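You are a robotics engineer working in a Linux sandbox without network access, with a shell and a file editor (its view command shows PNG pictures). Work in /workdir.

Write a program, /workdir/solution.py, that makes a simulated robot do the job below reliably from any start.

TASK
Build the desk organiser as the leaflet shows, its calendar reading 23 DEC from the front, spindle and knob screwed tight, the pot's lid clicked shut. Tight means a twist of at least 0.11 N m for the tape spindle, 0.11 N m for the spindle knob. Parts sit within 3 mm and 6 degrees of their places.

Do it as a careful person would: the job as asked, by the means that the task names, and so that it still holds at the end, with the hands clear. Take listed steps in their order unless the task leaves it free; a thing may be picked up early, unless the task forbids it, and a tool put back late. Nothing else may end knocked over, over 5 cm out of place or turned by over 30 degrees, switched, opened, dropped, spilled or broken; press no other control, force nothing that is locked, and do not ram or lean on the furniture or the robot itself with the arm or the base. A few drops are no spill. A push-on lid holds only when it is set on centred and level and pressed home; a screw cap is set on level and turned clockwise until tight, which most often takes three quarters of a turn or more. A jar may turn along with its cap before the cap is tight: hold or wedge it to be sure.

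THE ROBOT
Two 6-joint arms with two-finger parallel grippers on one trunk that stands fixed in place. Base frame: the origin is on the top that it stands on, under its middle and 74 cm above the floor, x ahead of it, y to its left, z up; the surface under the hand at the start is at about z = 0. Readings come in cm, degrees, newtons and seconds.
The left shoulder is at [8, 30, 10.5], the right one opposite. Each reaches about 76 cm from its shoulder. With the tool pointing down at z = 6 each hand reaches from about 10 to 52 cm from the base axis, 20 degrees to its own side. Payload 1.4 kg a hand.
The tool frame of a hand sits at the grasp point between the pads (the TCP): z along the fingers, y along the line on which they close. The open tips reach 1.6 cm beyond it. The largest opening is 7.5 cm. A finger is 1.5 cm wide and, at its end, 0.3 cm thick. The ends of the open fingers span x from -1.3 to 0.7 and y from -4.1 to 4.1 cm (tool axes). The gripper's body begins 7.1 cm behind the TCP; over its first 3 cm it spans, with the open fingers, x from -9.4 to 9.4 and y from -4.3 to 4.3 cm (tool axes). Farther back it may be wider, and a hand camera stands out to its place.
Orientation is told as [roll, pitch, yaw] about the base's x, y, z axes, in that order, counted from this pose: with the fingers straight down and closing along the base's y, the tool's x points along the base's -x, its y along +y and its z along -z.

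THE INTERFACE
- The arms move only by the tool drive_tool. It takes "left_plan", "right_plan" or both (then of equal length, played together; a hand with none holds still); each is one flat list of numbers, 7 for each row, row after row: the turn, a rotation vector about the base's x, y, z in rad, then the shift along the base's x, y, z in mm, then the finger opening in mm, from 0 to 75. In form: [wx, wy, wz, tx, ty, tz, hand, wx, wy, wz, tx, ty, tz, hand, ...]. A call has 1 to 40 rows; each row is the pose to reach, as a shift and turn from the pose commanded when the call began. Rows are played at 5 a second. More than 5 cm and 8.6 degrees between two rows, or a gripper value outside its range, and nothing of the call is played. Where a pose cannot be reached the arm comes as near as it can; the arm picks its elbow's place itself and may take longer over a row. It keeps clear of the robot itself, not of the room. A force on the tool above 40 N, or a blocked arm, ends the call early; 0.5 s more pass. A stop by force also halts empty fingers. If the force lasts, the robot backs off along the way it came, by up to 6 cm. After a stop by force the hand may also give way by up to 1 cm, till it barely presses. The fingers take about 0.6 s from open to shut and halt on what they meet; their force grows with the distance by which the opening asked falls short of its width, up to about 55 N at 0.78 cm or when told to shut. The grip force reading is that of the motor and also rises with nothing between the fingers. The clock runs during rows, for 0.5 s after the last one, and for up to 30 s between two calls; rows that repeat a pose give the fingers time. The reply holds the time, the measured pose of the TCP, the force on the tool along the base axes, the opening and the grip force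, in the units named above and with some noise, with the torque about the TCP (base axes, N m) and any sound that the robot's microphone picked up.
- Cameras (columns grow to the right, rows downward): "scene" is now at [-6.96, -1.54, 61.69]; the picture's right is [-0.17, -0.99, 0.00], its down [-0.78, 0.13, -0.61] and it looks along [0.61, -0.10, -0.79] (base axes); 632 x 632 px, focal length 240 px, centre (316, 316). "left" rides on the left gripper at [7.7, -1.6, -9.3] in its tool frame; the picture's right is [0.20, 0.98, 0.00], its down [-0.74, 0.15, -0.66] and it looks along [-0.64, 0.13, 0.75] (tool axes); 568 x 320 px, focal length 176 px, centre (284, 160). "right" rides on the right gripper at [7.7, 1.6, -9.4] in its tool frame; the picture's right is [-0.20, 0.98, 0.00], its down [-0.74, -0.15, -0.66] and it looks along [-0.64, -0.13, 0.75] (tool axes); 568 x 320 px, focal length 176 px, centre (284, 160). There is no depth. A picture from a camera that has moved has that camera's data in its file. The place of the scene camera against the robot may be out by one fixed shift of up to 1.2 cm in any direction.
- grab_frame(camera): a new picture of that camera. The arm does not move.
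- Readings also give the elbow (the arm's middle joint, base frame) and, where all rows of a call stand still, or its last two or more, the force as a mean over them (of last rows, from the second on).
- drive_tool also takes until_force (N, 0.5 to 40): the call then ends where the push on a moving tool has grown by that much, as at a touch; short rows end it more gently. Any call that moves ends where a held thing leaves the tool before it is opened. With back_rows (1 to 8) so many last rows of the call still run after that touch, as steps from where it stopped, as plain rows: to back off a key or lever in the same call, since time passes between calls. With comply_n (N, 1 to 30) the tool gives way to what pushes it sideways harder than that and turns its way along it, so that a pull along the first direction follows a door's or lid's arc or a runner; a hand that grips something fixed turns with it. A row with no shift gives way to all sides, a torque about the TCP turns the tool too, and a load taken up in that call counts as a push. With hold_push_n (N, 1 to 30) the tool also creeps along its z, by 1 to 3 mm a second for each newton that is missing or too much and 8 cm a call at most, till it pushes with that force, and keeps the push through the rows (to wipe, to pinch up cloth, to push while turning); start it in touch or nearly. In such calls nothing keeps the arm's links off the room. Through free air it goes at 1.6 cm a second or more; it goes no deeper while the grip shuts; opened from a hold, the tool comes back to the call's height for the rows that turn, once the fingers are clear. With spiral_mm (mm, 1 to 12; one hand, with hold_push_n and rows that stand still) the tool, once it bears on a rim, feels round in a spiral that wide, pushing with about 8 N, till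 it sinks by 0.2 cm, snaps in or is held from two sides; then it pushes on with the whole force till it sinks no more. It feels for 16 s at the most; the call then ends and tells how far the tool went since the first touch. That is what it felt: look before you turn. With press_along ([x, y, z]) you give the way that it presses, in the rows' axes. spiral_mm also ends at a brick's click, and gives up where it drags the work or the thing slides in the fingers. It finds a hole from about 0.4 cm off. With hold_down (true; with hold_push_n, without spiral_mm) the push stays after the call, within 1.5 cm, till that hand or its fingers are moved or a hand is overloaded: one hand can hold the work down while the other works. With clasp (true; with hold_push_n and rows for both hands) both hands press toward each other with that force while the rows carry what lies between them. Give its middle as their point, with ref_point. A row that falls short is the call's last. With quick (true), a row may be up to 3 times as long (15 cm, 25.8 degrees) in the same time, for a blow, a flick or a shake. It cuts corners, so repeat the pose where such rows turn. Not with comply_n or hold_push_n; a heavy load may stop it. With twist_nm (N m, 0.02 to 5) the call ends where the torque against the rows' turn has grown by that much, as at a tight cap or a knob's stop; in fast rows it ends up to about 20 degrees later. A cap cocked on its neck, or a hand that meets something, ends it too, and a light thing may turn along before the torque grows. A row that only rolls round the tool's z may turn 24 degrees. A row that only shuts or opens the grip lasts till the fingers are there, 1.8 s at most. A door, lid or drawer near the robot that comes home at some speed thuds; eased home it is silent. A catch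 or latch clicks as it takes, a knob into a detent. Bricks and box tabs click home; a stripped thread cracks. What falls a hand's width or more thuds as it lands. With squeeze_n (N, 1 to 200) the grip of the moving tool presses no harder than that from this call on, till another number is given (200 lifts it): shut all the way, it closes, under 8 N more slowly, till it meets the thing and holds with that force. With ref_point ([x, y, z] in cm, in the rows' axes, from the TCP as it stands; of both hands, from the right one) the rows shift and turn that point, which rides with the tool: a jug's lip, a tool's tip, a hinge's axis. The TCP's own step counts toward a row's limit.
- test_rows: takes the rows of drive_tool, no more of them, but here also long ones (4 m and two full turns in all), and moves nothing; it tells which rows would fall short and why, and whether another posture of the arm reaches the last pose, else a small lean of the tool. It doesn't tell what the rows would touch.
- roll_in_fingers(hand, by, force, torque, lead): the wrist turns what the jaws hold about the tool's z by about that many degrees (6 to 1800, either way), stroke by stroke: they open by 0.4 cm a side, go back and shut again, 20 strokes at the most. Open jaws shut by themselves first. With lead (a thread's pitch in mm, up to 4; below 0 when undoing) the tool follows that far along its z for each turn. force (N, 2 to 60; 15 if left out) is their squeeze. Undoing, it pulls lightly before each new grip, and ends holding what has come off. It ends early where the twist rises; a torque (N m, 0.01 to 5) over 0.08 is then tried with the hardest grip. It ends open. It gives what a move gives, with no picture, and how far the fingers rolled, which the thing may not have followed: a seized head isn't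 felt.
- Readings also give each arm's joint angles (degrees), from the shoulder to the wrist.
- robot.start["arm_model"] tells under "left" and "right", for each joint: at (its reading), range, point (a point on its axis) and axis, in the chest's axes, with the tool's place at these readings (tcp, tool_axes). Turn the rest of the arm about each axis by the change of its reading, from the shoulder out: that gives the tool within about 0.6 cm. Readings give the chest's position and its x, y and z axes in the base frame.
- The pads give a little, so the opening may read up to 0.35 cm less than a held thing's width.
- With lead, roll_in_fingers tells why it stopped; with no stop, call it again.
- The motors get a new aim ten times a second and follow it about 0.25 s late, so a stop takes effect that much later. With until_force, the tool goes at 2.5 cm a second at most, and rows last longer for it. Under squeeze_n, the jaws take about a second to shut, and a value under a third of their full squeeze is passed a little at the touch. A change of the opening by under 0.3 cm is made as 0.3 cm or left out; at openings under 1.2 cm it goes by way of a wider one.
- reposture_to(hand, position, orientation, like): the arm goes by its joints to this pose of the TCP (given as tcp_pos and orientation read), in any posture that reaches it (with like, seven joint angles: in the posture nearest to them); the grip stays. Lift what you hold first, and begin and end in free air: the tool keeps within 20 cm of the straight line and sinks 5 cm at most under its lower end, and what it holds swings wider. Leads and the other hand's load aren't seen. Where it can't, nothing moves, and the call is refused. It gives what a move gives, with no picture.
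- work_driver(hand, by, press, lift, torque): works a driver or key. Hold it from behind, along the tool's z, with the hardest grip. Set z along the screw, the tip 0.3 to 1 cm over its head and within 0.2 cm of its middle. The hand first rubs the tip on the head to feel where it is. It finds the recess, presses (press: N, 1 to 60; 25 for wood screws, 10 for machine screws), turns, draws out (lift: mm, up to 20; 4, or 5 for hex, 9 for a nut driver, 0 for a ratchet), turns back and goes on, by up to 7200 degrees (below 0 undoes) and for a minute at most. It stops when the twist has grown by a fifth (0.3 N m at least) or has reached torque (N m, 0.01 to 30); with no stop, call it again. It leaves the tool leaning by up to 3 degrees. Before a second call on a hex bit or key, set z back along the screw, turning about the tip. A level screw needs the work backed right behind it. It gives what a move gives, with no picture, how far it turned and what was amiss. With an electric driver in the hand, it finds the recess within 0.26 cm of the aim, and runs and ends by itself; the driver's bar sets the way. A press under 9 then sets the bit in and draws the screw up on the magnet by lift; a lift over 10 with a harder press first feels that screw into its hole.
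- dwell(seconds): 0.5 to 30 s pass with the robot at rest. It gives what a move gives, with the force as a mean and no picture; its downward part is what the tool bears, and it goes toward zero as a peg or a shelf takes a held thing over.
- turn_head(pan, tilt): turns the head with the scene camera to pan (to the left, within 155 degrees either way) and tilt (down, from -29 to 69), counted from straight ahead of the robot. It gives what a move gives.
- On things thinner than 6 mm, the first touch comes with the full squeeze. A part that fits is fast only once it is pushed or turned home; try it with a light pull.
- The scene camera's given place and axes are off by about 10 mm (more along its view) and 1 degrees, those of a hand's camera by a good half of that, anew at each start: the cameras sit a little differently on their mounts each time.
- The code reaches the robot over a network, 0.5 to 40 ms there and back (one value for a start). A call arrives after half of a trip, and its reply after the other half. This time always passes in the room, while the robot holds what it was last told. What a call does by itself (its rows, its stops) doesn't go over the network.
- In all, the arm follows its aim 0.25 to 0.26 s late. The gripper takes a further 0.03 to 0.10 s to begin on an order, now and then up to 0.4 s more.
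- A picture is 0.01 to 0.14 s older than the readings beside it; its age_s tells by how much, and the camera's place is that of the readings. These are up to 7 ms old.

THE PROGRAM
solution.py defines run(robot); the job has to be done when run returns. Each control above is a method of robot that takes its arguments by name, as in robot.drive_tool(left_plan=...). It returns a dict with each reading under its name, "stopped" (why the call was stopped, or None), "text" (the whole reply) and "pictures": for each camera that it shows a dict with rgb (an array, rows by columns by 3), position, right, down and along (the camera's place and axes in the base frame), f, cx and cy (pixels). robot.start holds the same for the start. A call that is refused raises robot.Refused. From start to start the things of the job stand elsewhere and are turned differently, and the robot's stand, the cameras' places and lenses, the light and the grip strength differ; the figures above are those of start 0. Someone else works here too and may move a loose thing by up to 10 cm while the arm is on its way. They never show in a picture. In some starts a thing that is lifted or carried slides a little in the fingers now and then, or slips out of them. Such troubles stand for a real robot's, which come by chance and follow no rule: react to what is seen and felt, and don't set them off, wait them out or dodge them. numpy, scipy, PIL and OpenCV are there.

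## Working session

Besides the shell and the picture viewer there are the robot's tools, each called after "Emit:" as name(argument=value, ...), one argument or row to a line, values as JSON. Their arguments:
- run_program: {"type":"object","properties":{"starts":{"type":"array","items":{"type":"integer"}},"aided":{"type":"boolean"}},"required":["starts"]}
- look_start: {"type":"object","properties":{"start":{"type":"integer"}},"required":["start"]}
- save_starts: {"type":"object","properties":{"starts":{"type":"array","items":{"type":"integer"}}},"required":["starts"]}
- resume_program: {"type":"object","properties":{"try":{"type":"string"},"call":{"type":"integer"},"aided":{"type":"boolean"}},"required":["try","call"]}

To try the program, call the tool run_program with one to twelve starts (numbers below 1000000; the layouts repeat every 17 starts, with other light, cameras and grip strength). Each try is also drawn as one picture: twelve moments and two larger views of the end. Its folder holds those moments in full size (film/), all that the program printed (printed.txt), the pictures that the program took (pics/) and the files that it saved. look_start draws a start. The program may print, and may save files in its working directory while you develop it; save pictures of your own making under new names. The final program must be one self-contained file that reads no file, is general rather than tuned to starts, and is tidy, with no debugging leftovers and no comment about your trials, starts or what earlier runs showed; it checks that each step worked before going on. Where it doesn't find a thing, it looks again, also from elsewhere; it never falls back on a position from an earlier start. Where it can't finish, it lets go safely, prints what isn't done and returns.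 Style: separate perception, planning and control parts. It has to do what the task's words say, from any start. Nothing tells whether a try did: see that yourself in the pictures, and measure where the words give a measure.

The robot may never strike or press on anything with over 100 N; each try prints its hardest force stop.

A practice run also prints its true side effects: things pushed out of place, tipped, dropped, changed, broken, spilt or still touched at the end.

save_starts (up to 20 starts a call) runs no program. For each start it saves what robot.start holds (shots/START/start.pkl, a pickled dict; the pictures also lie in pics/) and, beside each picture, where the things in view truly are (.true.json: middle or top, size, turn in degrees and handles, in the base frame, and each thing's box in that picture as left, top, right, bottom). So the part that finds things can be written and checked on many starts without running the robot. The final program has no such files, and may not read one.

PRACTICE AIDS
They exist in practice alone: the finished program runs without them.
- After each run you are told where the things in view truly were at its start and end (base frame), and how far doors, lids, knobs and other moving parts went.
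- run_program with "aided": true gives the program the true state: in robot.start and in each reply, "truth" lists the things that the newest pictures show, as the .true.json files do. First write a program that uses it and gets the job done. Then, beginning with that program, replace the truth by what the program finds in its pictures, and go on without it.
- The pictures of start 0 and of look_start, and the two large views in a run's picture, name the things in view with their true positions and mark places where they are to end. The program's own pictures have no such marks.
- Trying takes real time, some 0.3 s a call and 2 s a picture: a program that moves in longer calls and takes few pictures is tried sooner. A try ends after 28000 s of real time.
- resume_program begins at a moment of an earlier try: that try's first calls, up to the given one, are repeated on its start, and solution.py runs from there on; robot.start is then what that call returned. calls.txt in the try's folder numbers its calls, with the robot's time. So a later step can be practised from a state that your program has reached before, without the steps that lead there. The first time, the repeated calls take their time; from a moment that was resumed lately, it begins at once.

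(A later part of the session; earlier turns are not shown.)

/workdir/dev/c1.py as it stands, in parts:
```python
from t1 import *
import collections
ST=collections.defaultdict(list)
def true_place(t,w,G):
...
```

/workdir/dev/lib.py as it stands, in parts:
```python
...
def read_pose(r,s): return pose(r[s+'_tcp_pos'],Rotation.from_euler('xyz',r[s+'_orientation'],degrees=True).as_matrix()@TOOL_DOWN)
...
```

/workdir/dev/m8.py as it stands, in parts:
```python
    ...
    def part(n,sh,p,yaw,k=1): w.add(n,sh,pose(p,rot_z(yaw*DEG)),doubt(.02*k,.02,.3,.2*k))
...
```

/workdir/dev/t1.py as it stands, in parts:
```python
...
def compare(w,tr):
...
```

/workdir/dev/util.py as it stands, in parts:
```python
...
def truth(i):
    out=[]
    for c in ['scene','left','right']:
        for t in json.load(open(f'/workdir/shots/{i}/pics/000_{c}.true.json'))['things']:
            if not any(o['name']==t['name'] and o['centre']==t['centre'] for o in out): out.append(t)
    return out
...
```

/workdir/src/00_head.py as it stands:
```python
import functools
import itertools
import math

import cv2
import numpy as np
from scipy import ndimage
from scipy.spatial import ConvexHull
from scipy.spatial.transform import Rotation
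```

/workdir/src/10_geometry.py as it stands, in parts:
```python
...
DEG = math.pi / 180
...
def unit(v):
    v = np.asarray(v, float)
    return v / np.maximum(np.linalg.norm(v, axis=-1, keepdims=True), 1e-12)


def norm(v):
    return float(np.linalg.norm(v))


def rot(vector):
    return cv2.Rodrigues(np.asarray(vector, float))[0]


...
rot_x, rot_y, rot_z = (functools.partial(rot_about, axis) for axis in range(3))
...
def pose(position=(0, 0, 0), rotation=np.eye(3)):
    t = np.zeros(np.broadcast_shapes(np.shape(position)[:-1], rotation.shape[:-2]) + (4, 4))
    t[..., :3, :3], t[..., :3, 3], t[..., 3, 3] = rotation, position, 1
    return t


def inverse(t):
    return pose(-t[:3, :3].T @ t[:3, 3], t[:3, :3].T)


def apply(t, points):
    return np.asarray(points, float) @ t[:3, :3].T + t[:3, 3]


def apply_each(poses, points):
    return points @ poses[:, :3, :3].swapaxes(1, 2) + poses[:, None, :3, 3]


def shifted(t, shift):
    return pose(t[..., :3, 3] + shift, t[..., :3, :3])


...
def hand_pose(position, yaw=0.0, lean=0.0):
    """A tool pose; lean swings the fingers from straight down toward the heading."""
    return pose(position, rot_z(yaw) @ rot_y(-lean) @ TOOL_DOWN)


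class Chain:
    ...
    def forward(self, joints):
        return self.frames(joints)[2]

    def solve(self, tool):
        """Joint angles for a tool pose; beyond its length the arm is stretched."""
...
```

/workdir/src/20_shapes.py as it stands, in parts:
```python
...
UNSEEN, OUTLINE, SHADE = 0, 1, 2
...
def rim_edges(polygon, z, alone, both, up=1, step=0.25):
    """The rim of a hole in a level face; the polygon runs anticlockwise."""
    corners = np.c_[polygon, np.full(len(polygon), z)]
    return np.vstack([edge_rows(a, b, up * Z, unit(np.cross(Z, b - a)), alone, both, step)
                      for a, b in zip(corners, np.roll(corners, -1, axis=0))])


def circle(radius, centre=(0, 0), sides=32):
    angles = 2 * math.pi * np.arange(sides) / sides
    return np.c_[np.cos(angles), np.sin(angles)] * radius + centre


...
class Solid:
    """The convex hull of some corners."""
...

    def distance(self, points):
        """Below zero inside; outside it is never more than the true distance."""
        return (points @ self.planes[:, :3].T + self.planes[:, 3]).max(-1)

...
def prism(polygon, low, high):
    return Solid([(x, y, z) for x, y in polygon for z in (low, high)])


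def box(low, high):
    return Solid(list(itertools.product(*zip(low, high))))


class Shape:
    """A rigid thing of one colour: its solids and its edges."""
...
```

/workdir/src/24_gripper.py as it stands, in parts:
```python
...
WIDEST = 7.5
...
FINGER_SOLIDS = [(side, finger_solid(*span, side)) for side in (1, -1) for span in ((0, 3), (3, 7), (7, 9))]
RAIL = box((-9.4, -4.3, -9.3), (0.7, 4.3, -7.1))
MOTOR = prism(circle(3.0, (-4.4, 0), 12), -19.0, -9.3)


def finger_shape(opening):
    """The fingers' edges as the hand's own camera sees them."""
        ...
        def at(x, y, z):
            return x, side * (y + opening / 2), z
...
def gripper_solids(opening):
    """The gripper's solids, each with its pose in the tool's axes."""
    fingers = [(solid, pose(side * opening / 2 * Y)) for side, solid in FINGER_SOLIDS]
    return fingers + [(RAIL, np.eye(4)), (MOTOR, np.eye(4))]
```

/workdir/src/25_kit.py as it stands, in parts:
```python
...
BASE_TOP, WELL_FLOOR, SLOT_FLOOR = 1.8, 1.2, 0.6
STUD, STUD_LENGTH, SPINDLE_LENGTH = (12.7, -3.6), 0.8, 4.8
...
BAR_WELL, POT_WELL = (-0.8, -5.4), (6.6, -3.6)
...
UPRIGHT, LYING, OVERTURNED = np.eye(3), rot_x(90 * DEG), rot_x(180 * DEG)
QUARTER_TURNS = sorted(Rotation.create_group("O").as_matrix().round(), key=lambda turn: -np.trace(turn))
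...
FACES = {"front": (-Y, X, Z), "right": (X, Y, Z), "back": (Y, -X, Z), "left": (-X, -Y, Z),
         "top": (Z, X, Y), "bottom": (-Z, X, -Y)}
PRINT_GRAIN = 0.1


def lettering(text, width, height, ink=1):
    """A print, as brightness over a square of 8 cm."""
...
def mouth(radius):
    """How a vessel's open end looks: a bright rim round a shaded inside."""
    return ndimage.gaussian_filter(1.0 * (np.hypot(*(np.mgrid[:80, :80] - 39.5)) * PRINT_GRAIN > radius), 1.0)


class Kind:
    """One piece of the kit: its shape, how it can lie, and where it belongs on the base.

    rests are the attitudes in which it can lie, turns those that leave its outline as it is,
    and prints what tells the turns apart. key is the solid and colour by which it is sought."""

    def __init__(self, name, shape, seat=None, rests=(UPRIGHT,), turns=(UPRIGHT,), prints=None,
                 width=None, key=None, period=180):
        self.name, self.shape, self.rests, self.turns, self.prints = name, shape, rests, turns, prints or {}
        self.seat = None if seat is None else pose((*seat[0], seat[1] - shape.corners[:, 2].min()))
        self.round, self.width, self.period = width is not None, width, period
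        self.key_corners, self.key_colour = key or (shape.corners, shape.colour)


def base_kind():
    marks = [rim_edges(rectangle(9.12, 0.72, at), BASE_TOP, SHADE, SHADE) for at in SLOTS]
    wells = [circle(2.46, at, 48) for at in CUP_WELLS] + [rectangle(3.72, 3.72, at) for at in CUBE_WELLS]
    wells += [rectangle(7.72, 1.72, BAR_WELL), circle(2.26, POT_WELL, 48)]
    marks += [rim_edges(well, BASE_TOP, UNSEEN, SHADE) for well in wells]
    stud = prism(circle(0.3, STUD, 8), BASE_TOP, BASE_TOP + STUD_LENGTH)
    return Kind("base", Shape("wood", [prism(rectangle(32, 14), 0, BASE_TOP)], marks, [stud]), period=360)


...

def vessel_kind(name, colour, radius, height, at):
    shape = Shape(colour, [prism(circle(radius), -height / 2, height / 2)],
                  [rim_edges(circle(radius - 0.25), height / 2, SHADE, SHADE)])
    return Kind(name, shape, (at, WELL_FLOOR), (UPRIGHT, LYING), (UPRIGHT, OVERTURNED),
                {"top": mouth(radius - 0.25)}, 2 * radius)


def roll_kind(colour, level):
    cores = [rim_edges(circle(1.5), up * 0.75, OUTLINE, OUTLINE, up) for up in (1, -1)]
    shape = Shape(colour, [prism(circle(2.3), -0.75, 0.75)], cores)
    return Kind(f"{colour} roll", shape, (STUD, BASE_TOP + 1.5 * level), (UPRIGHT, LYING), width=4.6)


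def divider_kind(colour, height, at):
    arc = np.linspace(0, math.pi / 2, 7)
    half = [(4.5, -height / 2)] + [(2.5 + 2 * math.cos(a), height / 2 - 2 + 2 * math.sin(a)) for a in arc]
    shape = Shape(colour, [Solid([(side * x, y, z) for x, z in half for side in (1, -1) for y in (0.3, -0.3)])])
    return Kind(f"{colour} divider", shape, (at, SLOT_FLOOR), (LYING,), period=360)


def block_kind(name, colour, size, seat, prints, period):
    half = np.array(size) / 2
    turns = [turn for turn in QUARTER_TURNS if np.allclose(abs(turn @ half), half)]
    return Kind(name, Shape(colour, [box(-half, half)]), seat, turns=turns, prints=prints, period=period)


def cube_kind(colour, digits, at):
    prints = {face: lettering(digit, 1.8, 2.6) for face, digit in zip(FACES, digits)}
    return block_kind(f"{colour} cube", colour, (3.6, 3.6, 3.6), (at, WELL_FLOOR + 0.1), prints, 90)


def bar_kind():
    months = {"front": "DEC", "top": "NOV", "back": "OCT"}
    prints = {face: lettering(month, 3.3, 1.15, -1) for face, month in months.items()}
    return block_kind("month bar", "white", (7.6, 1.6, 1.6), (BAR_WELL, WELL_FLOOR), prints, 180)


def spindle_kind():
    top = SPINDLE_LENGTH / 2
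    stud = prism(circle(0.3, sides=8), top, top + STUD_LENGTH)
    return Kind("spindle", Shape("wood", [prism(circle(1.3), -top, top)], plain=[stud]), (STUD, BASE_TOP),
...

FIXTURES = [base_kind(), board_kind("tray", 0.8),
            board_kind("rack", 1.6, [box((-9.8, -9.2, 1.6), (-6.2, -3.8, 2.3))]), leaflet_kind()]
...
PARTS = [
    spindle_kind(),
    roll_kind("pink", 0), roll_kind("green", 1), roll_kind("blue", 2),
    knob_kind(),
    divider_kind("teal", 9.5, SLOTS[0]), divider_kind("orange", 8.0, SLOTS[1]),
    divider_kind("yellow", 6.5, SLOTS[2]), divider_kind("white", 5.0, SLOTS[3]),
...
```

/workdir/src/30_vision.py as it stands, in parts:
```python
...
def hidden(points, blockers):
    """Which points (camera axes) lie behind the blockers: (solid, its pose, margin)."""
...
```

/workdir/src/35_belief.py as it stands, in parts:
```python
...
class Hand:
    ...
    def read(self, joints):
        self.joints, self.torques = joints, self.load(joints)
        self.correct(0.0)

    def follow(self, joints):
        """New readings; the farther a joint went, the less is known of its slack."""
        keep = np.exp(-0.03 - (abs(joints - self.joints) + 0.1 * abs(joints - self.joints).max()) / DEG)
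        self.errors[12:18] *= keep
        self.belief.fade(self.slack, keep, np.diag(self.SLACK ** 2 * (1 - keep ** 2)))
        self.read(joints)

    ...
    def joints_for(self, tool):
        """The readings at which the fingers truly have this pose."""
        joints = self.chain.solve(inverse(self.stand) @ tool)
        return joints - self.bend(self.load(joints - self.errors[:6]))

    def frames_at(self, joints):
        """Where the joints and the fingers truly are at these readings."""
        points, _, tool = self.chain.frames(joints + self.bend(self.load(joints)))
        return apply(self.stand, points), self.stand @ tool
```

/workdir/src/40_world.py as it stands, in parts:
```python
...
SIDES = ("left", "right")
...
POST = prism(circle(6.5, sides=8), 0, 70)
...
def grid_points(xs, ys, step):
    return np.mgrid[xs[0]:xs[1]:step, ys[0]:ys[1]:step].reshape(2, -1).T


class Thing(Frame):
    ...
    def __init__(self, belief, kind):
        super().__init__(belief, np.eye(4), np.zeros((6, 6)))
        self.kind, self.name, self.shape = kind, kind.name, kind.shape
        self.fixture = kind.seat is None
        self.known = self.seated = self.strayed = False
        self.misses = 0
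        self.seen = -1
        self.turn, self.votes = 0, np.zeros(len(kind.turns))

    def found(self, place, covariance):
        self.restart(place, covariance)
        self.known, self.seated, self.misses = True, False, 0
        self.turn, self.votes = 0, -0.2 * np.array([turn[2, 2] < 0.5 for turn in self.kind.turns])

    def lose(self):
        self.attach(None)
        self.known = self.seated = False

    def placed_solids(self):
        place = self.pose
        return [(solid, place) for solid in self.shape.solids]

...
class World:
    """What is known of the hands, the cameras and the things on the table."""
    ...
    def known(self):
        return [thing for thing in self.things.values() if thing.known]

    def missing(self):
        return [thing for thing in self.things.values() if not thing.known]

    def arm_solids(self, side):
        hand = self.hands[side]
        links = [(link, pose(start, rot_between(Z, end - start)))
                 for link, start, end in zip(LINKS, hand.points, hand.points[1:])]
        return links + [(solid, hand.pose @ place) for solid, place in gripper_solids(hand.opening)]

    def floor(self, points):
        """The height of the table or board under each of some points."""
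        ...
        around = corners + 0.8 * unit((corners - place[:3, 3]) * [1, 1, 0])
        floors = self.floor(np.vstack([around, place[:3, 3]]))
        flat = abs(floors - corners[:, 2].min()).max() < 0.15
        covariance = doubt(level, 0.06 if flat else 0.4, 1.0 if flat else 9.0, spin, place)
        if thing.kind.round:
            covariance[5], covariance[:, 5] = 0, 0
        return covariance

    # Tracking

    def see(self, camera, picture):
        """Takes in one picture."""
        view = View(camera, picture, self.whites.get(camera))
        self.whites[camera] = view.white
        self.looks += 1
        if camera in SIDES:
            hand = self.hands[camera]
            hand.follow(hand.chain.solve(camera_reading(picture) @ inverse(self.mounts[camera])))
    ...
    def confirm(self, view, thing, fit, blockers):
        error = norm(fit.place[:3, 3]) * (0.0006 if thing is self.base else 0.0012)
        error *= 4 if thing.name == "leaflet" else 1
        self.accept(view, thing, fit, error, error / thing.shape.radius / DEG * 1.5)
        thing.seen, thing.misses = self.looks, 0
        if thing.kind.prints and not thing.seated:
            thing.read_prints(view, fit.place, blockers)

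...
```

View /workdir/runs/005_start1/film.png

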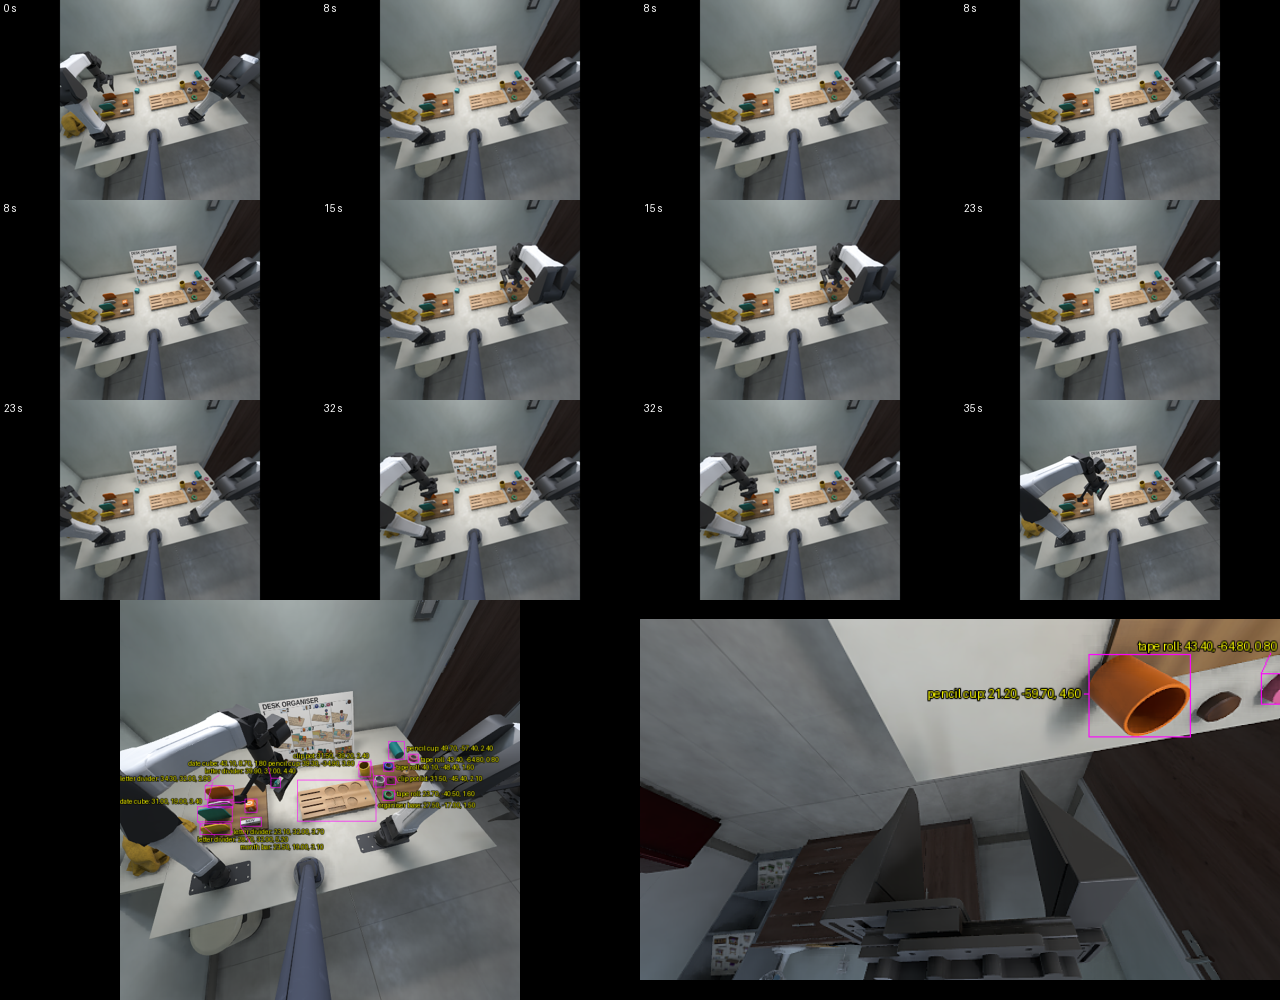

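```bash
cd /workdir; python3 - <<'E'
p='src/00_head.py'; s=open(p).read()
s=s.replace("import functools","import collections\nimport functools"); open(p,'w').write(s)

p='src/20_shapes.py'; s=open(p).read()
s=s.replace('''    def distance(self, points):
        """Below zero''','''    def surface(self, step):
        """Points spread over the faces."""
        rows = [self.corners]
        for plane in self.planes:
            face = self.corners[abs(self.corners @ plane[:3] + plane[3]) < 1e-3]
            count = math.ceil(np.linalg.norm(face - face[0], axis=1).max() / step * 2)
            u, v = (np.array(np.triu_indices(count + 1)) / count)[..., None]
            points = np.vstack([face[0] + u * (a - face[0]) + (1 - v) * (b - face[0])
                                for a, b in itertools.combinations(face[1:], 2)])
            rows.append(points[np.unique((points / step).round(), axis=0, return_index=True)[1]])
        points = np.vstack(rows)
        return points[np.unique((points / min(step / 2.5, 0.25 + step / 8)).round(), axis=0, return_index=True)[1]]

    def distance(self, points):
        """Below zero''')
open(p,'w').write(s)

p='src/24_gripper.py'; s=open(p).read()
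s=s.replace('''MOTOR = prism(circle(3.0, (-4.4, 0), 12), -19.0, -9.3)
''','''MOTOR = prism(circle(3.0, (-4.4, 0), 12), -19.0, -9.3)
CAMERA_ARM = Solid([(x, side * y, z) for side in (1, -1) for x, y, z in
                    ((0.7, 2.5, -9.3), (0.7, 2.5, -13.5), (7.0, 3.2, -8.6), (9.6, 3.2, -8.2), (10.2, 3.2, -12.5))])
''')
open(p,'w').write(s)

p='src/25_kit.py'; s=open(p).read()
a=s.index('class Kind:'); b=s.index('def base_kind')
s=s[:a]+'''# The pads close along an axis, round one of some points, which lies one of some depths beyond the TCP.
# lean limits the angle between the fingers and the part's own downward direction.
Grip = collections.namedtuple("Grip", "closing width points depths lean")


class Kind:
    """One piece of the kit: its shape, how it can lie and be held, and where it belongs on the base.

    rests are the attitudes in which it can lie, turns those that leave its outline as it is, and
    prints what tells the turns apart. spins is the number of equal ways round its own z. It goes
    into its seat by the length entry, and is fastened by "screw", by "click" or not at all.
    key is the solid and the colour by which it is sought."""

    def __init__(self, name, shape, seat=None, grips=(), rests=(UPRIGHT,), turns=(UPRIGHT,), prints=None,
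                 spins=1, entry=None, fastening=None, key=None, period=180):
        self.name, self.shape, self.grips, self.fastening = name, shape, grips, fastening
        self.rests, self.turns, self.prints, self.period = rests, turns, prints or {}, period
        self.round = spins == ROUND
        self.spins = pose(rotation=rot_z(np.arange(spins) * 2 * math.pi / spins))
        self.key_corners, self.key_colour = key or (shape.corners, shape.colour)
        self.seat = None if seat is None else pose((*seat[0], seat[1] - shape.corners[:, 2].min()))
        self.entry = entry or (seat and BASE_TOP - seat[1])


'''+s[b:]
a=s.index('def vessel_kind'); b=s.index('FIXTURES =')
s=s[:a]+'''def vessel_kind(name, colour, radius, height, at):
    shape = Shape(colour, [prism(circle(radius), -height / 2, height / 2)],
                  [rim_edges(circle(radius - 0.25), height / 2, SHADE, SHADE)])
    heights = (height / 2 - 2.2, height / 2 - 1.0, 1.5 - height / 2) if height > 4 else (0.2,)
    grip = Grip(Y, 2 * radius, [z * Z for z in heights], (0.6, 1.0), 180)
    return Kind(name, shape, (at, WELL_FLOOR), [grip], (UPRIGHT, LYING), (UPRIGHT, OVERTURNED),
                {"top": mouth(radius - 0.25)}, ROUND)


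def roll_kind(colour, level):
    cores = [rim_edges(circle(1.5), up * 0.75, OUTLINE, OUTLINE, up) for up in (1, -1)]
    shape = Shape(colour, [prism(circle(2.3), -0.75, 0.75)], cores)
    grip = Grip(Y, 4.6, [0 * Z], (1.1, 1.35), 180)
    return Kind(f"{colour} roll", shape, (STUD, BASE_TOP + 1.5 * level), [grip], (UPRIGHT, LYING),
                spins=ROUND, entry=SPINDLE_LENGTH - 1.5 * level)


def divider_kind(colour, height, at):
    arc = np.linspace(0, math.pi / 2, 7)
    half = [(4.5, -height / 2)] + [(2.5 + 2 * math.cos(a), height / 2 - 2 + 2 * math.sin(a)) for a in arc]
    shape = Shape(colour, [Solid([(side * x, y, z) for x, z in half for side in (1, -1) for y in (0.3, -0.3)])])
    grip = Grip(Y, 0.6, [(height / 2 - 1.2) * Z], (0.2, 0.7), 40)
    return Kind(f"{colour} divider", shape, (at, SLOT_FLOOR), [grip], (LYING,), spins=2, period=360)


def block_kind(name, colour, size, seat, prints, depths, period):
    half = np.array(size) / 2
    turns = [turn for turn in QUARTER_TURNS if np.allclose(abs(turn @ half), half)]
    grips = [Grip(side * axis, width, [0 * Z], depths, 180)
             for axis, width in zip((X, Y, Z), size) for side in (1, -1) if width < WIDEST - 1]
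    return Kind(name, Shape(colour, [box(-half, half)]), seat, grips, turns=turns, prints=prints, period=period)


def cube_kind(colour, digits, at):
    prints = {face: lettering(digit, 1.8, 2.6) for face, digit in zip(FACES, digits)}
    return block_kind(f"{colour} cube", colour, (3.6, 3.6, 3.6), (at, WELL_FLOOR + 0.1), prints, (0.8, 1.5), 90)


def bar_kind():
    months = {"front": "DEC", "top": "NOV", "back": "OCT"}
    prints = {face: lettering(month, 3.3, 1.15, -1) for face, month in months.items()}
    return block_kind("month bar", "white", (7.6, 1.6, 1.6), (BAR_WELL, WELL_FLOOR), prints, (1.2, 1.65), 180)


def spindle_kind():
    top = SPINDLE_LENGTH / 2
    stud = prism(circle(0.3, sides=8), top, top + STUD_LENGTH)
    shape = Shape("wood", [prism(circle(1.3), -top, top)], plain=[stud])
    return Kind("spindle", shape, (STUD, BASE_TOP), [Grip(Y, 2.6, [1.0 * Z], (0.3, 1.0), 180)], (UPRIGHT, LYING),
                spins=ROUND, entry=STUD_LENGTH, fastening="screw", key=(stud.corners, "metal"), period=360)


def knob_kind():
    shape = Shape("brown", [prism(circle(1.68), -0.71, 0.71)])
    return Kind("knob", shape, (STUD, BASE_TOP + SPINDLE_LENGTH), [Grip(Y, 3.36, [0 * Z], (1.15, 1.4), 30)],
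                spins=ROUND, entry=STUD_LENGTH, fastening="screw")


def lid_kind():
    disc, handle = prism(circle(2.22), -0.62, -0.23), prism(circle(0.78), -0.23, 1.15)
    shape = Shape("brown", [disc, handle], plain=[prism(circle(1.9, sides=16), -1.15, -0.62)])
    return Kind("lid", shape, (POT_WELL, WELL_FLOOR + 3.1 - 0.5), [Grip(Y, 1.56, [0.5 * Z], (1.1, 1.35), 30)],
                spins=ROUND, entry=0.5, fastening="click")


'''+s[b:]
s=s.replace("PRINT_GRAIN = 0.1\n","PRINT_GRAIN = 0.1\nROUND = 36\n")
open(p,'w').write(s)
E
cat > src/50_routes.py <<'E'
# ---------------------------------------------------------------------------
# Planning: free space, routes and viewpoints
# ---------------------------------------------------------------------------

ROOM = 1.6
TALLEST_PART = 10.5
# How far the gripper goes for a radian of each joint.
LEVERS = np.array([40, 35, 30, 24, 18, 12])
PARKED = {"left": hand_pose((26, 44, 17), 35 * DEG, 8 * DEG), "right": hand_pose((6, -56, 17), -90 * DEG, 8 * DEG)}


def padded(points, pad):
    return np.c_[points, np.full(len(points), pad)]


@functools.cache
def surface_of(solid, step):
    return solid.surface(step)


def gripper_body(opening):
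    """Points on the gripper, each with the padding that it needs."""
    fingers = [padded(surface_of(solid, 0.7 if solid.centre[2] > -2 else 1.3) + side * opening / 2 * Y, 0.0)
               for side, solid in FINGER_SOLIDS]
    return np.vstack(fingers + [padded(surface_of(solid, 2.4), 0.4) for solid in (RAIL, MOTOR, CAMERA_ARM)])


def loaded_body(opening, part, in_hand):
    load = [padded(apply(in_hand, surface_of(solid, 1.2)), 0.0) for solid in part.shape.solids]
    return np.vstack([gripper_body(opening)] + load)


class Space:
    """What one arm can run into. Each obstacle has the clearance that a grasp should keep from it."""

    def __init__(self, world, side, without=None):
        self.hand = world.hands[side]
        other = SIDES[1 - SIDES.index(side)]
        rows = [(solid, place, 1.0, ROOM) for solid, place in world.arm_solids(other) + [(POST, pose())]]
        for thing in world.known():
            if thing is not without and thing.parent is not self.hand:
                pad = 0.7 if thing.name == "leaflet" or not (thing.sure or thing.fixture) else 0.0
                wish = 0.3 if thing.fixture and not pad else 0.8 if thing.seated else ROOM
                rows += [(solid, place, pad, wish) for solid, place in thing.placed_solids()]
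        self.obstacles = [row[:3] for row in rows]
        self.wishes = np.array([0.3] + [row[3] for row in rows])
        self.blind = bool(world.missing())

    def gaps(self, joints, body):
        """For each posture, its height over the table and its distance from each obstacle."""
        points, tools = self.hand.frames_at(joints)
        shares = np.linspace(0.2, 1, 5)[:, None]
        links = [points[:, [i]] + shares * (points[:, [i + 1]] - points[:, [i]]) for i in (1, 2, 3)]
        cloud = np.concatenate([apply_each(tools, body[:, :3])] + links, 1)
        pads = np.r_[body[:, 3], np.full(15, 4.5)]
        lowest = cloud[..., 2] - pads
        gaps = np.full((len(joints), len(self.obstacles) + 1), 2 * ROOM)
        gaps[:, 0] = lowest.min(1)
        low, high = (cloud - pads[:, None]).min(1), (cloud + pads[:, None]).max(1)
        for column, (solid, place, pad) in enumerate(self.obstacles, 1):
            corners = apply(place, solid.corners)
            least, most = corners.min(0) - 2 * ROOM - pad, corners.max(0) + 2 * ROOM + pad
            near = ((high > least) & (low < most)).all(1)
            rows, columns = np.nonzero(near[:, None] & (lowest < most[2]))
            if len(rows):
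                distances = solid.distance(apply(inverse(place), cloud[rows, columns])) - pads[columns] - pad
                np.minimum.at(gaps[:, column], rows, distances)
        return gaps

    def raised(self, joints, height):
        """A higher posture; where the wrist can bend no farther, the tool leans outward."""
        chain = self.hand.chain
        return np.clip(chain.solve(shifted(chain.forward(joints), height * Z)), chain.LOW + DEG, chain.HIGH - DEG)

    def judge(self, corners, body):
        """A route through some postures: its cost, its postures, and the clearance at each."""
        legs = [np.linspace(a, b, 1 + math.ceil(norm((b - a) * LEVERS) / 1.5))[1:] for a, b in zip(corners, corners[1:])]
        route = np.vstack([corners[0]] + legs)
        gaps = self.gaps(route, body)
        clearance = gaps.min(1)
        if self.blind:
            clearance = np.minimum(clearance, gaps[:, 0] - TALLEST_PART)
        gone = np.r_[0, np.linalg.norm(np.diff(route, axis=0) * LEVERS, axis=1).cumsum()]
        allowed = np.minimum(clearance[0] + 0.1 * np.maximum(gone - 9, 0),
                             clearance[-1] + 0.1 * np.maximum(gone[-1] - gone - 9, 0))
        if (clearance < np.minimum(allowed - 0.15, ROOM)).any():
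            return math.inf, route, clearance
        crowding = np.maximum(2 * ROOM - clearance, 0) ** 2 + 0.5 * np.maximum(TALLEST_PART + ROOM - gaps[:, 0], 0)
        return gone[-1] + np.trapezoid(crowding, gone), route, clearance

    def route(self, start, end, body):
        """The postures and clearances along a safe way, or None."""
        random, chain = np.random.default_rng(0), self.hand.chain
        heights = [chain.forward(joints)[2, 3] for joints in (start, end)]
        tries = [self.judge([start, end], body)]
        for level in (14, 17, 21, 26):
            ends = [self.raised(joints, max(level - z, 0)) for joints, z in zip((start, end), heights)]
            tries.append(self.judge([start, *ends, end], body))
        for count in range(250):
            if count % 10 == 0 and min(cost for cost, _, _ in tries) < math.inf:
                break
            ends = [self.raised(joints, random.uniform(0, max(22 - z, 2))) for joints, z in zip((start, end), heights)]
            middle = ends[0] + random.uniform(0, 1, 6) * (ends[1] - ends[0])
            middle += random.normal((0, -8, 0, 0, 0, 0), (6, 12, 12, 10, 10, 20)) * DEG
            middle = np.clip(middle, chain.LOW + DEG, chain.HIGH - DEG)
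            tries.append(self.judge([start, ends[0], middle, ends[1], end], body))
        cost, route, clearance = min(tries, key=lambda row: row[0])
        return (route, clearance) if cost < math.inf else None


def reach_cost(hand, joints):
    margin = hand.chain.margin(joints)
    return np.where(margin > DEG, 3 * DEG / np.maximum(margin, DEG), math.inf)


def plan_view(world, target, earlier, busy):
    """An arm and its posture for a close look at a point, unlike the earlier camera places."""
    shapes = np.array(list(itertools.product(np.arange(-180, 180, 15) * DEG, (0, 5, 11), (4 * DEG, 14 * DEG, 28 * DEG))))
    yaws, backs, leans = shapes.T
    spots = target * [1, 1, 0] - backs[:, None] * (rot_z(yaws) @ X) + 15.5 * Z
    tools, options = hand_pose(spots, yaws, leans), []
    for side, hand in world.hands.items():
        joints = hand.joints_for(tools)
        cameras = tools @ world.cameras[side].local
        sight = target - cameras[:, :3, 3]
        costs = reach_cost(hand, joints) + np.linalg.norm(sight, axis=1) / 4 + 1.5 * (side != busy)
        costs += np.linalg.norm((joints - hand.joints) * LEVERS, axis=1) / 40
        costs += 8 * np.maximum(0.85 - (unit(sight) * cameras[:, :3, 2]).sum(1), 0)
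        for place in earlier:
            costs += 6 * np.exp(-(np.linalg.norm(cameras[:, :3, 3] - place, axis=1) / 8) ** 2)
        options += [(costs[i], side, joints[i], tools[i]) for i in np.argsort(costs)[:40] if costs[i] < math.inf]
    spaces, best = {side: Space(world, side) for side in SIDES}, (math.inf, None, None)
    for cost, side, joints, tool in sorted(options, key=lambda row: row[0]):
        if cost < best[0] and spaces[side].gaps(joints[None], gripper_body(WIDEST)).min() > ROOM:
            cost += 8 * world.hidden_share(side, tool, target, WIDEST)
            best = min(best, (cost, side, joints), key=lambda row: row[0])
    return best[1:]
E
cat > src/55_moves.py <<'E'
# ---------------------------------------------------------------------------
# Planning: grasps, and the moves that bring a part to its seat
# ---------------------------------------------------------------------------

PICK_GAP, RELEASE_GAP = 0.7, 0.2
REGRASP_COST = 6.0
# grasp is the tool's pose in the part's axes. spot is the part's pose on the table, or None
# for its seat, where it is to be turned by spin.
Move = collections.namedtuple("Move", "side grasp width spin spot")


@functools.cache
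def grasps_of(kind):
    """Tool poses in a part's axes, the width between the pads in each, and its cost."""
    rows = []
    for grip in kind.grips:
        first = X if grip.closing @ Z else -Z
        for angle in np.arange(-180, 180, 7.5):
            along = rot(grip.closing * angle * DEG) @ first
            rotation = np.c_[np.cross(grip.closing, along), grip.closing, along]
            rows += [(pose(point - depth * along, rotation), grip.width, 0.4 * i + 0.8 * k)
                     for i, point in enumerate(grip.points) for k, depth in enumerate(grip.depths)
                     if abs(angle) <= grip.lean]
    return [np.array(column) for column in zip(*rows)]


def way_out(tool):
    """The most upward direction in which open fingers can leave what is between them."""
    return unit(Z - tool[:3, 1] * tool[2, 1])


def way_out_length(part, place, tool):
    """How far the open fingers have to go to be clear of the part."""
    top = apply(place, part.shape.corners)[:, 2].max()
    return max(top + 1.0 - apply(tool, 1.6 * Z)[2], 2.0)


def seat_pose(world, part):
    return world.base.pose @ part.kind.seat


def free_spots(world, part):
    """Poses in which the part could be put down on flat, open ground."""
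    points = grid_points((13, 46), (-62, 24), 3.0)
    radius = part.shape.radius
    around = world.floor((points[:, None] + circle(radius + 1, sides=12)).reshape(-1, 2)).reshape(len(points), -1)
    floors = world.floor(points)
    room = np.linalg.norm(points[:, None] - [hand.chain.foot[:2] for hand in world.hands.values()], axis=2).min(1) - 12
    for thing in world.known():
        if thing is not part and thing.name not in ("tray", "rack"):
            level = apply(inverse(thing.pose), np.c_[points, floors + 1])
            room = np.minimum(room, thing.shape.distance(level) - radius)
    merit = np.where((np.ptp(np.c_[around, floors], axis=1) < 0.1) & (room > 1.5), np.minimum(room, 7), -math.inf)
    merit -= 0.06 * sum(np.linalg.norm(points - place[:2, 3], axis=1) for place in (part.pose, seat_pose(world, part)))
    attitudes = []
    for rest, turn in itertools.product(part.kind.rests, [UPRIGHT] if part.kind.round else part.kind.turns):
        if (rest @ turn @ part.shape.size)[2] ** 2 < 25 or part.kind.round:
            attitudes += [rot_z(yaw * DEG) @ rest @ turn for yaw in range(0, 360 if part.kind.round else part.kind.period, 15)]
    attitudes = np.array(attitudes)
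    heights = -(attitudes[:, 2] @ part.shape.corners.T).min(1)
    spots = []
    while len(spots) < 12 and merit.max() > -math.inf:
        best = merit.argmax()
        spots.append(pose(np.r_[points[best], floors[best]] + heights[:, None] * Z, attitudes))
        merit[np.linalg.norm(points - points[best], axis=1) < 7] = -math.inf
    return np.concatenate(spots or [np.zeros((0, 4, 4))])


class MovePlanner:
    """Searches for the cheapest chain of picks and placings, with either arm, from where a part
    lies to its seat. Costs are rough at first, and are made exact only along the best chain."""

    def __init__(self, world, part):
        self.world, self.part, self.kind = world, part, part.kind
        self.grasps, self.widths, self.preferences = grasps_of(part.kind)
        self.spaces = {side: Space(world, side, part) for side in SIDES}
        self.places, self.roles = np.zeros((0, 4, 4)), np.zeros(0, str)
        self.costs, self.exact = np.zeros((0, 2 * len(self.grasps))), set()
        self.add(part.pose @ self.kind.spins, "source")
        self.add(seat_pose(world, part) @ self.kind.spins, "seat")

    def add(self, places, role):
        tools = places[:, None] @ self.grasps
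        down, cant = -tools[..., 2, 2], abs(tools[..., 2, 1])
        bottoms = (places[:, 2, :3] @ self.part.shape.corners.T).min(1) + places[:, 2, 3]
        lowest = (tools[..., 2, :] @ np.array([(0.7, 0, 1.6, 1), (-0.55, 0, 1.6, 1), (-9.2, 0, -6.3, 1)]).T).min(-1)
        fit = (down > 0.3) & (cant < 0.4) & (lowest > bottoms[:, None])
        if role == "seat" and self.kind.fastening:
            fit &= self.grasps[:, 2, 2] < -0.999
        costs = np.full((len(places), 2, len(self.grasps)), math.inf)
        for index, side in enumerate(SIDES):
            hand = self.world.hands[side]
            reach = reach_cost(hand, hand.joints_for(tools[fit]))
            costs[:, index][fit] = reach + (np.arccos(down[fit].clip(-1, 1)) / (25 * DEG)) ** 2 + 4 * cant[fit]
        costs += self.preferences / 2
        self.places, self.roles = np.concatenate([self.places, places]), np.r_[self.roles, [role] * len(places)]
        self.costs = np.vstack([self.costs, costs.reshape(len(places), -1)])

    def column(self, column):
        index, grasp = divmod(column, len(self.grasps))
        return SIDES[index], self.grasps[grasp], self.widths[grasp]

    def crowding(self, row, column):
        """The cost of what stands near the gripper on its way in and out."""
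        side, grasp, width = self.column(column)
        space, place, seat = self.spaces[side], self.places[row], self.roles[row] == "seat"
        tool = place @ grasp
        length = max(way_out_length(self.part, place, tool), seat * (self.kind.entry + 2.0))
        joints = space.hand.joints_for(shifted(tool, np.linspace(0, length, 6)[:, None] * way_out(tool)))
        opening = min(width + 2 * (RELEASE_GAP if seat else PICK_GAP), WIDEST)
        body = gripper_body(opening)
        gaps = space.gaps(joints, body).min(0)
        own = (self.part.shape.distance(apply(grasp, body[:, :3])) - body[:, 3]).min()
        if min(gaps.min(), own) < (0.0 if seat else 0.1) or space.hand.chain.margin(joints).min() < DEG / 2:
            return math.inf
        hidden_share = self.world.hidden_share(side, shifted(tool, length * Z), place[:3, 3], opening, self.part)
        return 0.6 * np.maximum(1 / (gaps + 0.05) - 1 / space.wishes, 0).sum() + 3 * hidden_share

    def cheapest(self):
        """The cost of the best chain by the present costs, and its links: from, column, to."""
        ahead, stages = np.where(self.roles == "seat", 0.0, math.inf), []
        for _ in range(3 if "spot" in self.roles else 1):
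            landing = self.costs + np.where(self.roles == "source", math.inf, ahead)[:, None]
            total = self.costs + landing.min(0) + REGRASP_COST
            stages.append((total.argmin(1), landing.argmin(0)))
            ahead = np.where(self.roles == "seat", 0.0, total.min(1))
        row = np.where(self.roles == "source", ahead, math.inf).argmin()
        cost, chain = ahead[row], []
        for columns, rows in reversed(stages):
            if self.roles[row] != "seat":
                chain.append((row, columns[row], rows[columns[row]]))
                row = chain[-1][2]
        return cost, chain

    def search(self, rounds):
        for _ in range(rounds):
            cost, chain = self.cheapest()
            rough = {(row, column) for start, column, end in chain for row in (start, end)} - self.exact
            if cost == math.inf or not rough:
                return cost, chain
            for entry in rough:
                self.costs[entry] += self.crowding(*entry)
            self.exact |= rough
        unchecked = np.ones(self.costs.shape, bool)
        unchecked[tuple(zip(*self.exact))] = False
        kept, self.costs = self.costs, np.where(unchecked, math.inf, self.costs)
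        best, self.costs = self.cheapest(), kept
        return best

    def first_move(self):
        """The move to make now, or None."""
        cost, chain = self.search(400)
        if cost > 2 * REGRASP_COST + 6:
            self.add(free_spots(self.world, self.part), "spot")
            cost, chain = self.search(300)
        if cost == math.inf:
            return None
        start, column, end = chain[0]
        side, grasp, width = self.column(column)
        spin = self.kind.spins[start]
        if self.roles[end] == "spot":
            return Move(side, spin @ grasp, width, None, self.places[end] @ inverse(spin))
        return Move(side, spin @ grasp, width, self.kind.spins[end - len(self.kind.spins)] @ inverse(spin), None)
E
python3 - <<'E'
p='/workdir/src/40_world.py'; s=open(p).read()
s=s.replace("self.known = self.seated = self.strayed = False\n","self.known = self.sure = self.seated = self.strayed = False\n")
s=s.replace("self.known, self.seated, self.misses = True, False, 0","self.known, self.sure, self.seated, self.misses = True, False, False, 0")
s=s.replace("        self.known = self.seated = False\n\n    def placed","        self.known = self.sure = self.seated = False\n\n    def placed")
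s=s.replace('''        thing.seen, thing.misses = self.looks, 0
''','''        thing.seen, thing.misses = self.looks, 0
        thing.sure |= view.camera in SIDES and fit.quality > 0.8 and fit.share > 0.45 and fit.length > 70
''')
s=s.replace('''    # Tracking
''','''    def hidden_share(self, side, tool, target, opening, without=None):
        """How much of the place round a point the hand's camera would not see from a tool pose."""
        back = inverse(tool @ self.cameras[side].local)
        solids = [(solid, tool @ place) for solid, place in gripper_solids(opening)]
        for thing in self.known():
            if thing is not without and not thing.fixture and norm((thing.pose[:3, 3] - target)[:2]) > 2:
                solids += thing.placed_solids()
        points = apply(back, target + np.c_[circle(1.8, sides=8), np.zeros(8)])
        return hidden(points, [(solid, back @ place, 0.0) for solid, place in solids]).mean()

    # Tracking
''')
open(p,'w').write(s)
E
cd dev; cat > p1.py <<'E'
from t1 import *
def survey(i):
    f=f'/tmp/w{i}.pkl'
    st=start(i); w=World(st); log=pickle.load(open(f'../runs/005_start{i}/log.pkl','rb'))
    for e in log:
        if e['pic'] is not None and e['tag']=='park': w.see(e['side'],e['pic'])
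    v=w.see('scene',[e['scene'] for e in log if 'scene' in e][0]); w.search(v); w.search(v)
    for e in log:
        for s in SIDES: w.hands[s].follow(w.hands[s].chain.solve(read_pose(e['r'],s)))
        if e['tag']=='s': v=w.see(e['side'],e['pic']); w.search(v)
    for s in SIDES: w.hands[s].read(w.hands[s].joints_for(PARKED[s]))
    return w
def desc(T):
    z=T[:3,2]; return '%s lean%3.0f yaw%4.0f'%(T[:3,3].round(1),math.acos(min(1,-z[2]))/DEG,math.atan2(-T[0,1],T[1,1])/DEG)
if __name__=='__main__':
  print(len(gripper_body(5)))
  for i in map(int,sys.argv[1:]):
    w=survey(i); print(i,compare(w,truth(i)),[t.name for t in w.known() if not t.sure])
    for k in PARTS:
        t=w.things[k.name]
        if not t.known: continue
        for n in range(4):
            t0=time.time(); P=MovePlanner(w,t); m=P.first_move(); t1=time.time()
            if m is None: print('  ',t.name,'NO PLAN',len(P.exact),'%.1fs'%(t1-t0)); break
            dest=m.spot if m.spot is not None else seat_pose(w,t)@m.spin
            h=w.hands[m.side]; a=t.pose@m.grasp; b=dest@m.grasp; S=Space(w,m.side,t); S.blind=False
            r=S.route(h.joints_for(shifted(a,2.5*Z)),h.joints_for(shifted(b,(k.entry+2)*Z)),loaded_body(m.width,t,inverse(m.grasp)))
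            print('  %-14s %-5s %s -> %s %s cost %.1f n%d %.1fs route %s %.1fs'%(t.name,m.side,desc(a),desc(b),'seat' if m.spot is None else 'spot',P.search(1)[0],len(P.exact),t1-t0,r and (len(r[0]),round(float(r[1].min()),1)),time.time()-t1))
            t.local=dest
            if m.spot is None: break
        t.local=seat_pose(w,t); t.seated=True
E
OMP_NUM_THREADS=1 python3 p1.py 1
```

```text
786
1 orange cube:illegible ['spindle']
   spindle NO PLAN 0 0.0s
  pink roll      right [ 44.5 -65.7   2.1] lean  7 yaw-160 -> [ 25.2 -30.7   3.9] lean  7 yaw -50 seat cost 8.0 n109 0.5s route (50, 0.5) 0.1s
  green roll     right [ 24.9 -41.4   2.9] lean  0 yaw -90 -> [ 25.1 -30.6   5.4] lean  0 yaw  40 seat cost 7.7 n325 1.3s route (39, 0.5) 0.1s
  blue roll      right [ 41.4 -49.3   2.8] lean  1 yaw  70 -> [ 25.1 -30.6   6.9] lean  0 yaw  40 seat cost 7.8 n323 1.4s route (42, 0.5) 0.1s
   knob NO PLAN 52 0.2s
  teal divider   left  [29.6 31.2  8.9] lean 15 yaw  90 -> [33.4 -7.3  9.1] lean 15 yaw -90 seat cost 7.1 n2 0.0s route (63, 1.3) 0.1s
  orange divider left  [40.9 31.3  7.3] lean  8 yaw  90 -> [30.2 -7.3  7.6] lean  7 yaw -90 seat cost 6.6 n2 0.0s route None 5.1s
  yellow divider left  [24.  31.2  5.9] lean  8 yaw  90 -> [27.  -7.3  6.1] lean  7 yaw -90 seat cost 6.5 n2 0.0s route (74, 1.3) 0.4s
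  white divider  left  [35.2 31.2  4.4] lean  2 yaw -90 -> [23.8 -7.4  4.6] lean  0 yaw -90 seat cost 6.5 n2 0.0s route (61, 1.2) 0.5s
  teal cube      right [43.8  7.   2.8] lean 45 yaw  69 -> [ 25.8 -15.1   4.2] lean 45 yaw-180 seat cost 16.9 n10 0.1s route (70, 1.0) 0.2s
  orange cube    left  [32.  18.3  4.2] lean  0 yaw -90 -> [19.   4.   2.6] lean  0 yaw-120 spot cost 13.1 n101 2.5s route (37, 2.5) 0.1s
  orange cube    right [19.   4.   2.6] lean  0 yaw -30 -> [ 26.9 -19.1   3.9] lean  0 yaw -90 seat cost 6.9 n16 0.1s route (45, 0.4) 0.1s
  month bar      left  [24.5 18.6  4.6] lean 15 yaw -90 -> [ 23.3 -16.6   3.6] lean 15 yaw -90 seat cost 24.9 n118 1.6s route (63, 0.6) 0.1s
  pot            right [ 32.7 -40.1   3.5] lean  0 yaw-110 -> [ 25.1 -24.5   4. ] lean  0 yaw  70 seat cost 7.0 n141 0.8s route (49, 1.3) 0.1s
  lid            right [ 32.7 -46.3   3.5] lean  0 yaw-120 -> [ 25.1 -24.5   6.6] lean  0 yaw  20 seat cost 6.4 n24 0.1s route (44, 1.6) 0.1s
  teal cup       right [ 48.4 -58.1   2.8] lean 45 yaw  -3 -> [ 32.5 -16.7   8.4] lean 45 yaw -80 seat cost 12.7 n4 0.0s route (58, 1.4) 0.2s
  orange cup     right [ 22.5 -60.7   6.6] lean  1 yaw -60 -> [ 32.5 -22.5   7.1] lean  0 yaw -60 seat cost 6.3 n7 0.1s route (64, 1.3) 0.1s
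  yellow cup     right [ 40.6 -35.3   4.7] lean 13 yaw  90 -> [ 32.5 -28.7   5.6] lean  8 yaw -50 seat cost 6.6 n12 0.1s route (43, 1.4) 0.1s
```

```bash
cd /workdir/dev; cat > p2.py <<'E'
from p1 import *
w=survey(1)
for n in('spindle','knob'): print(n,w.things[n].pose.round(2))
t=w.things['knob']; P=MovePlanner(w,t); print([(r,np.isfinite(P.costs[P.roles==r]).sum()) for r in('source','seat')])
print(P.search(400),len(P.exact)); s=free_spots(w,t); print(s.shape, s[::24,:3,3])
P.add(s,'spot'); print(P.search(300),len(P.exact))
for (r,c) in list(P.exact)[:3]:
    side,g,wd=P.column(c); S=P.spaces[side]; tool=P.places[r]@g; print(P.roles[r],P.costs[r,c],S.gaps(S.hand.joints_for(tool[None]),gripper_body(wd+1.4)).round(1))
w.things['spindle'].local=seat_pose(w,w.things['spindle'])
t=w.things['orange divider']; u=w.things['teal divider']; u.local=seat_pose(w,u); P=MovePlanner(w,t); m=P.first_move()
h=w.hands[m.side]; a=t.pose@m.grasp; b=seat_pose(w,t)@m.spin@m.grasp; S=Space(w,m.side,t); S.blind=False
qa,qb=h.joints_for(shifted(a,2.5*Z)),h.joints_for(shifted(b,3.2*Z)); body=loaded_body(m.width,t,inverse(m.grasp)); print(qa/DEG,qb/DEG)
c,r,cl=S.judge([qa,S.raised(qa,11),S.raised(qb,11),qb],body); print(c,cl.round(1),S.gaps(r,body).argmin(1))
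E
OMP_NUM_THREADS=1 python3 p2.py
```

```text
spindle [[  0.24  -0.     0.97  33.37]
 [  0.97   0.    -0.24 -52.75]
 [ -0.     1.     0.     2.1 ]
 [  0.     0.     0.     1.  ]]
knob [[  1.     0.    -0.    37.62]
 [  0.     1.     0.   -67.29]
 [  0.    -0.     1.     0.71]
 [  0.     0.     0.     1.  ]]
[('source', np.int64(231)), ('seat', np.int64(50))]
(np.float64(6.46263094779568), [(np.int64(21), np.int64(26), np.int64(45))]) 3
(288, 4, 4) [[ 16.   -50.     0.71]
 [ 25.   -50.     1.51]
 [ 13.   -59.     0.71]
 [ 43.   -26.     0.71]
 [ 13.   -11.     0.71]
 [ 31.   -59.     1.51]
 [ 43.   -17.     0.71]
 [ 13.    -2.     0.71]
 [ 40.   -59.     1.51]
 [ 43.    -8.     0.71]
 [ 16.   -41.     0.71]
 [ 13.     7.     0.71]]
(np.float64(6.46263094779568), [(np.int64(21), np.int64(26), np.int64(45))]) 3
seat 0.17305508987342244 [[6.9 3.2 3.2 3.2 3.2 3.2 3.2 3.2 3.2 3.2 3.2 3.2 3.2 3.2 3.2 3.2 3.2 3.2 3.2 3.2 3.2 3.2 3.2 3.2 3.2 3.2 3.2 3.2 3.2 3.2 3.2 3.2 3.2 3.2 3.2 3.2 3.2 3.2 3.2 3.2]]
source 0.2895758579222573 [[0.3 3.2 3.2 3.2 3.2 3.2 3.2 3.2 3.2 3.2 3.2 3.2 3.2 3.2 3.2 3.2 2.3 3.2 3.2 3.2 3.2 3.2 3.2 3.2 3.2 3.2 3.2 3.2 3.2 3.2 3.2 3.2 3.2 3.2 3.2 3.2 3.2 3.2 3.2 3.2]]
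source 0.38388854661471905 [[0.3 3.2 3.2 3.2 3.2 3.2 3.2 3.2 3.2 3.2 3.2 3.2 3.2 3.2 3.2 3.2 1.8 3.2 3.2 3.2 3.2 3.2 3.2 1.1 3.2 3.2 3.2 3.2 3.2 3.2 3.2 3.2 3.2 3.2 3.2 3.2 3.2 3.2 3.2 3.2]]
[  6.821  16.897  90.753  73.653  -7.462 -82.412] [-58.656  43.17   48.092  83.695   4.014  31.742]
inf [ 1.2  2.2  3.1  3.2  3.2  3.2  3.2  3.2  3.2  3.2  3.2  3.2  3.2  3.2  3.2  3.2  3.2  3.2  3.2  3.2  3.2  3.2  3.2  3.2  3.2  3.2  3.2  3.2  3.2  3.2  3.2  3.2  3.2  3.2  3.2  3.2  3.2  3.2  3.2
  3.2  3.2  3.2  2.7  2.2  1.6  0.8  0.3 -0.3 -0.3 -0.3  0.5  0.6  0.9  1.1  1.3  1.4  1.6  1.8] [17 17 17  1  1  1  1  1  1  1  1  1  1  1  1  1  1  1  1  1  1  1  1  1  1  1  1  1  1  1  1  1  1  1  1  1  1  1  1  1  1  1 27 27 27 27 27 27 27 27 27 27 27 27 27 27 27 27]
```

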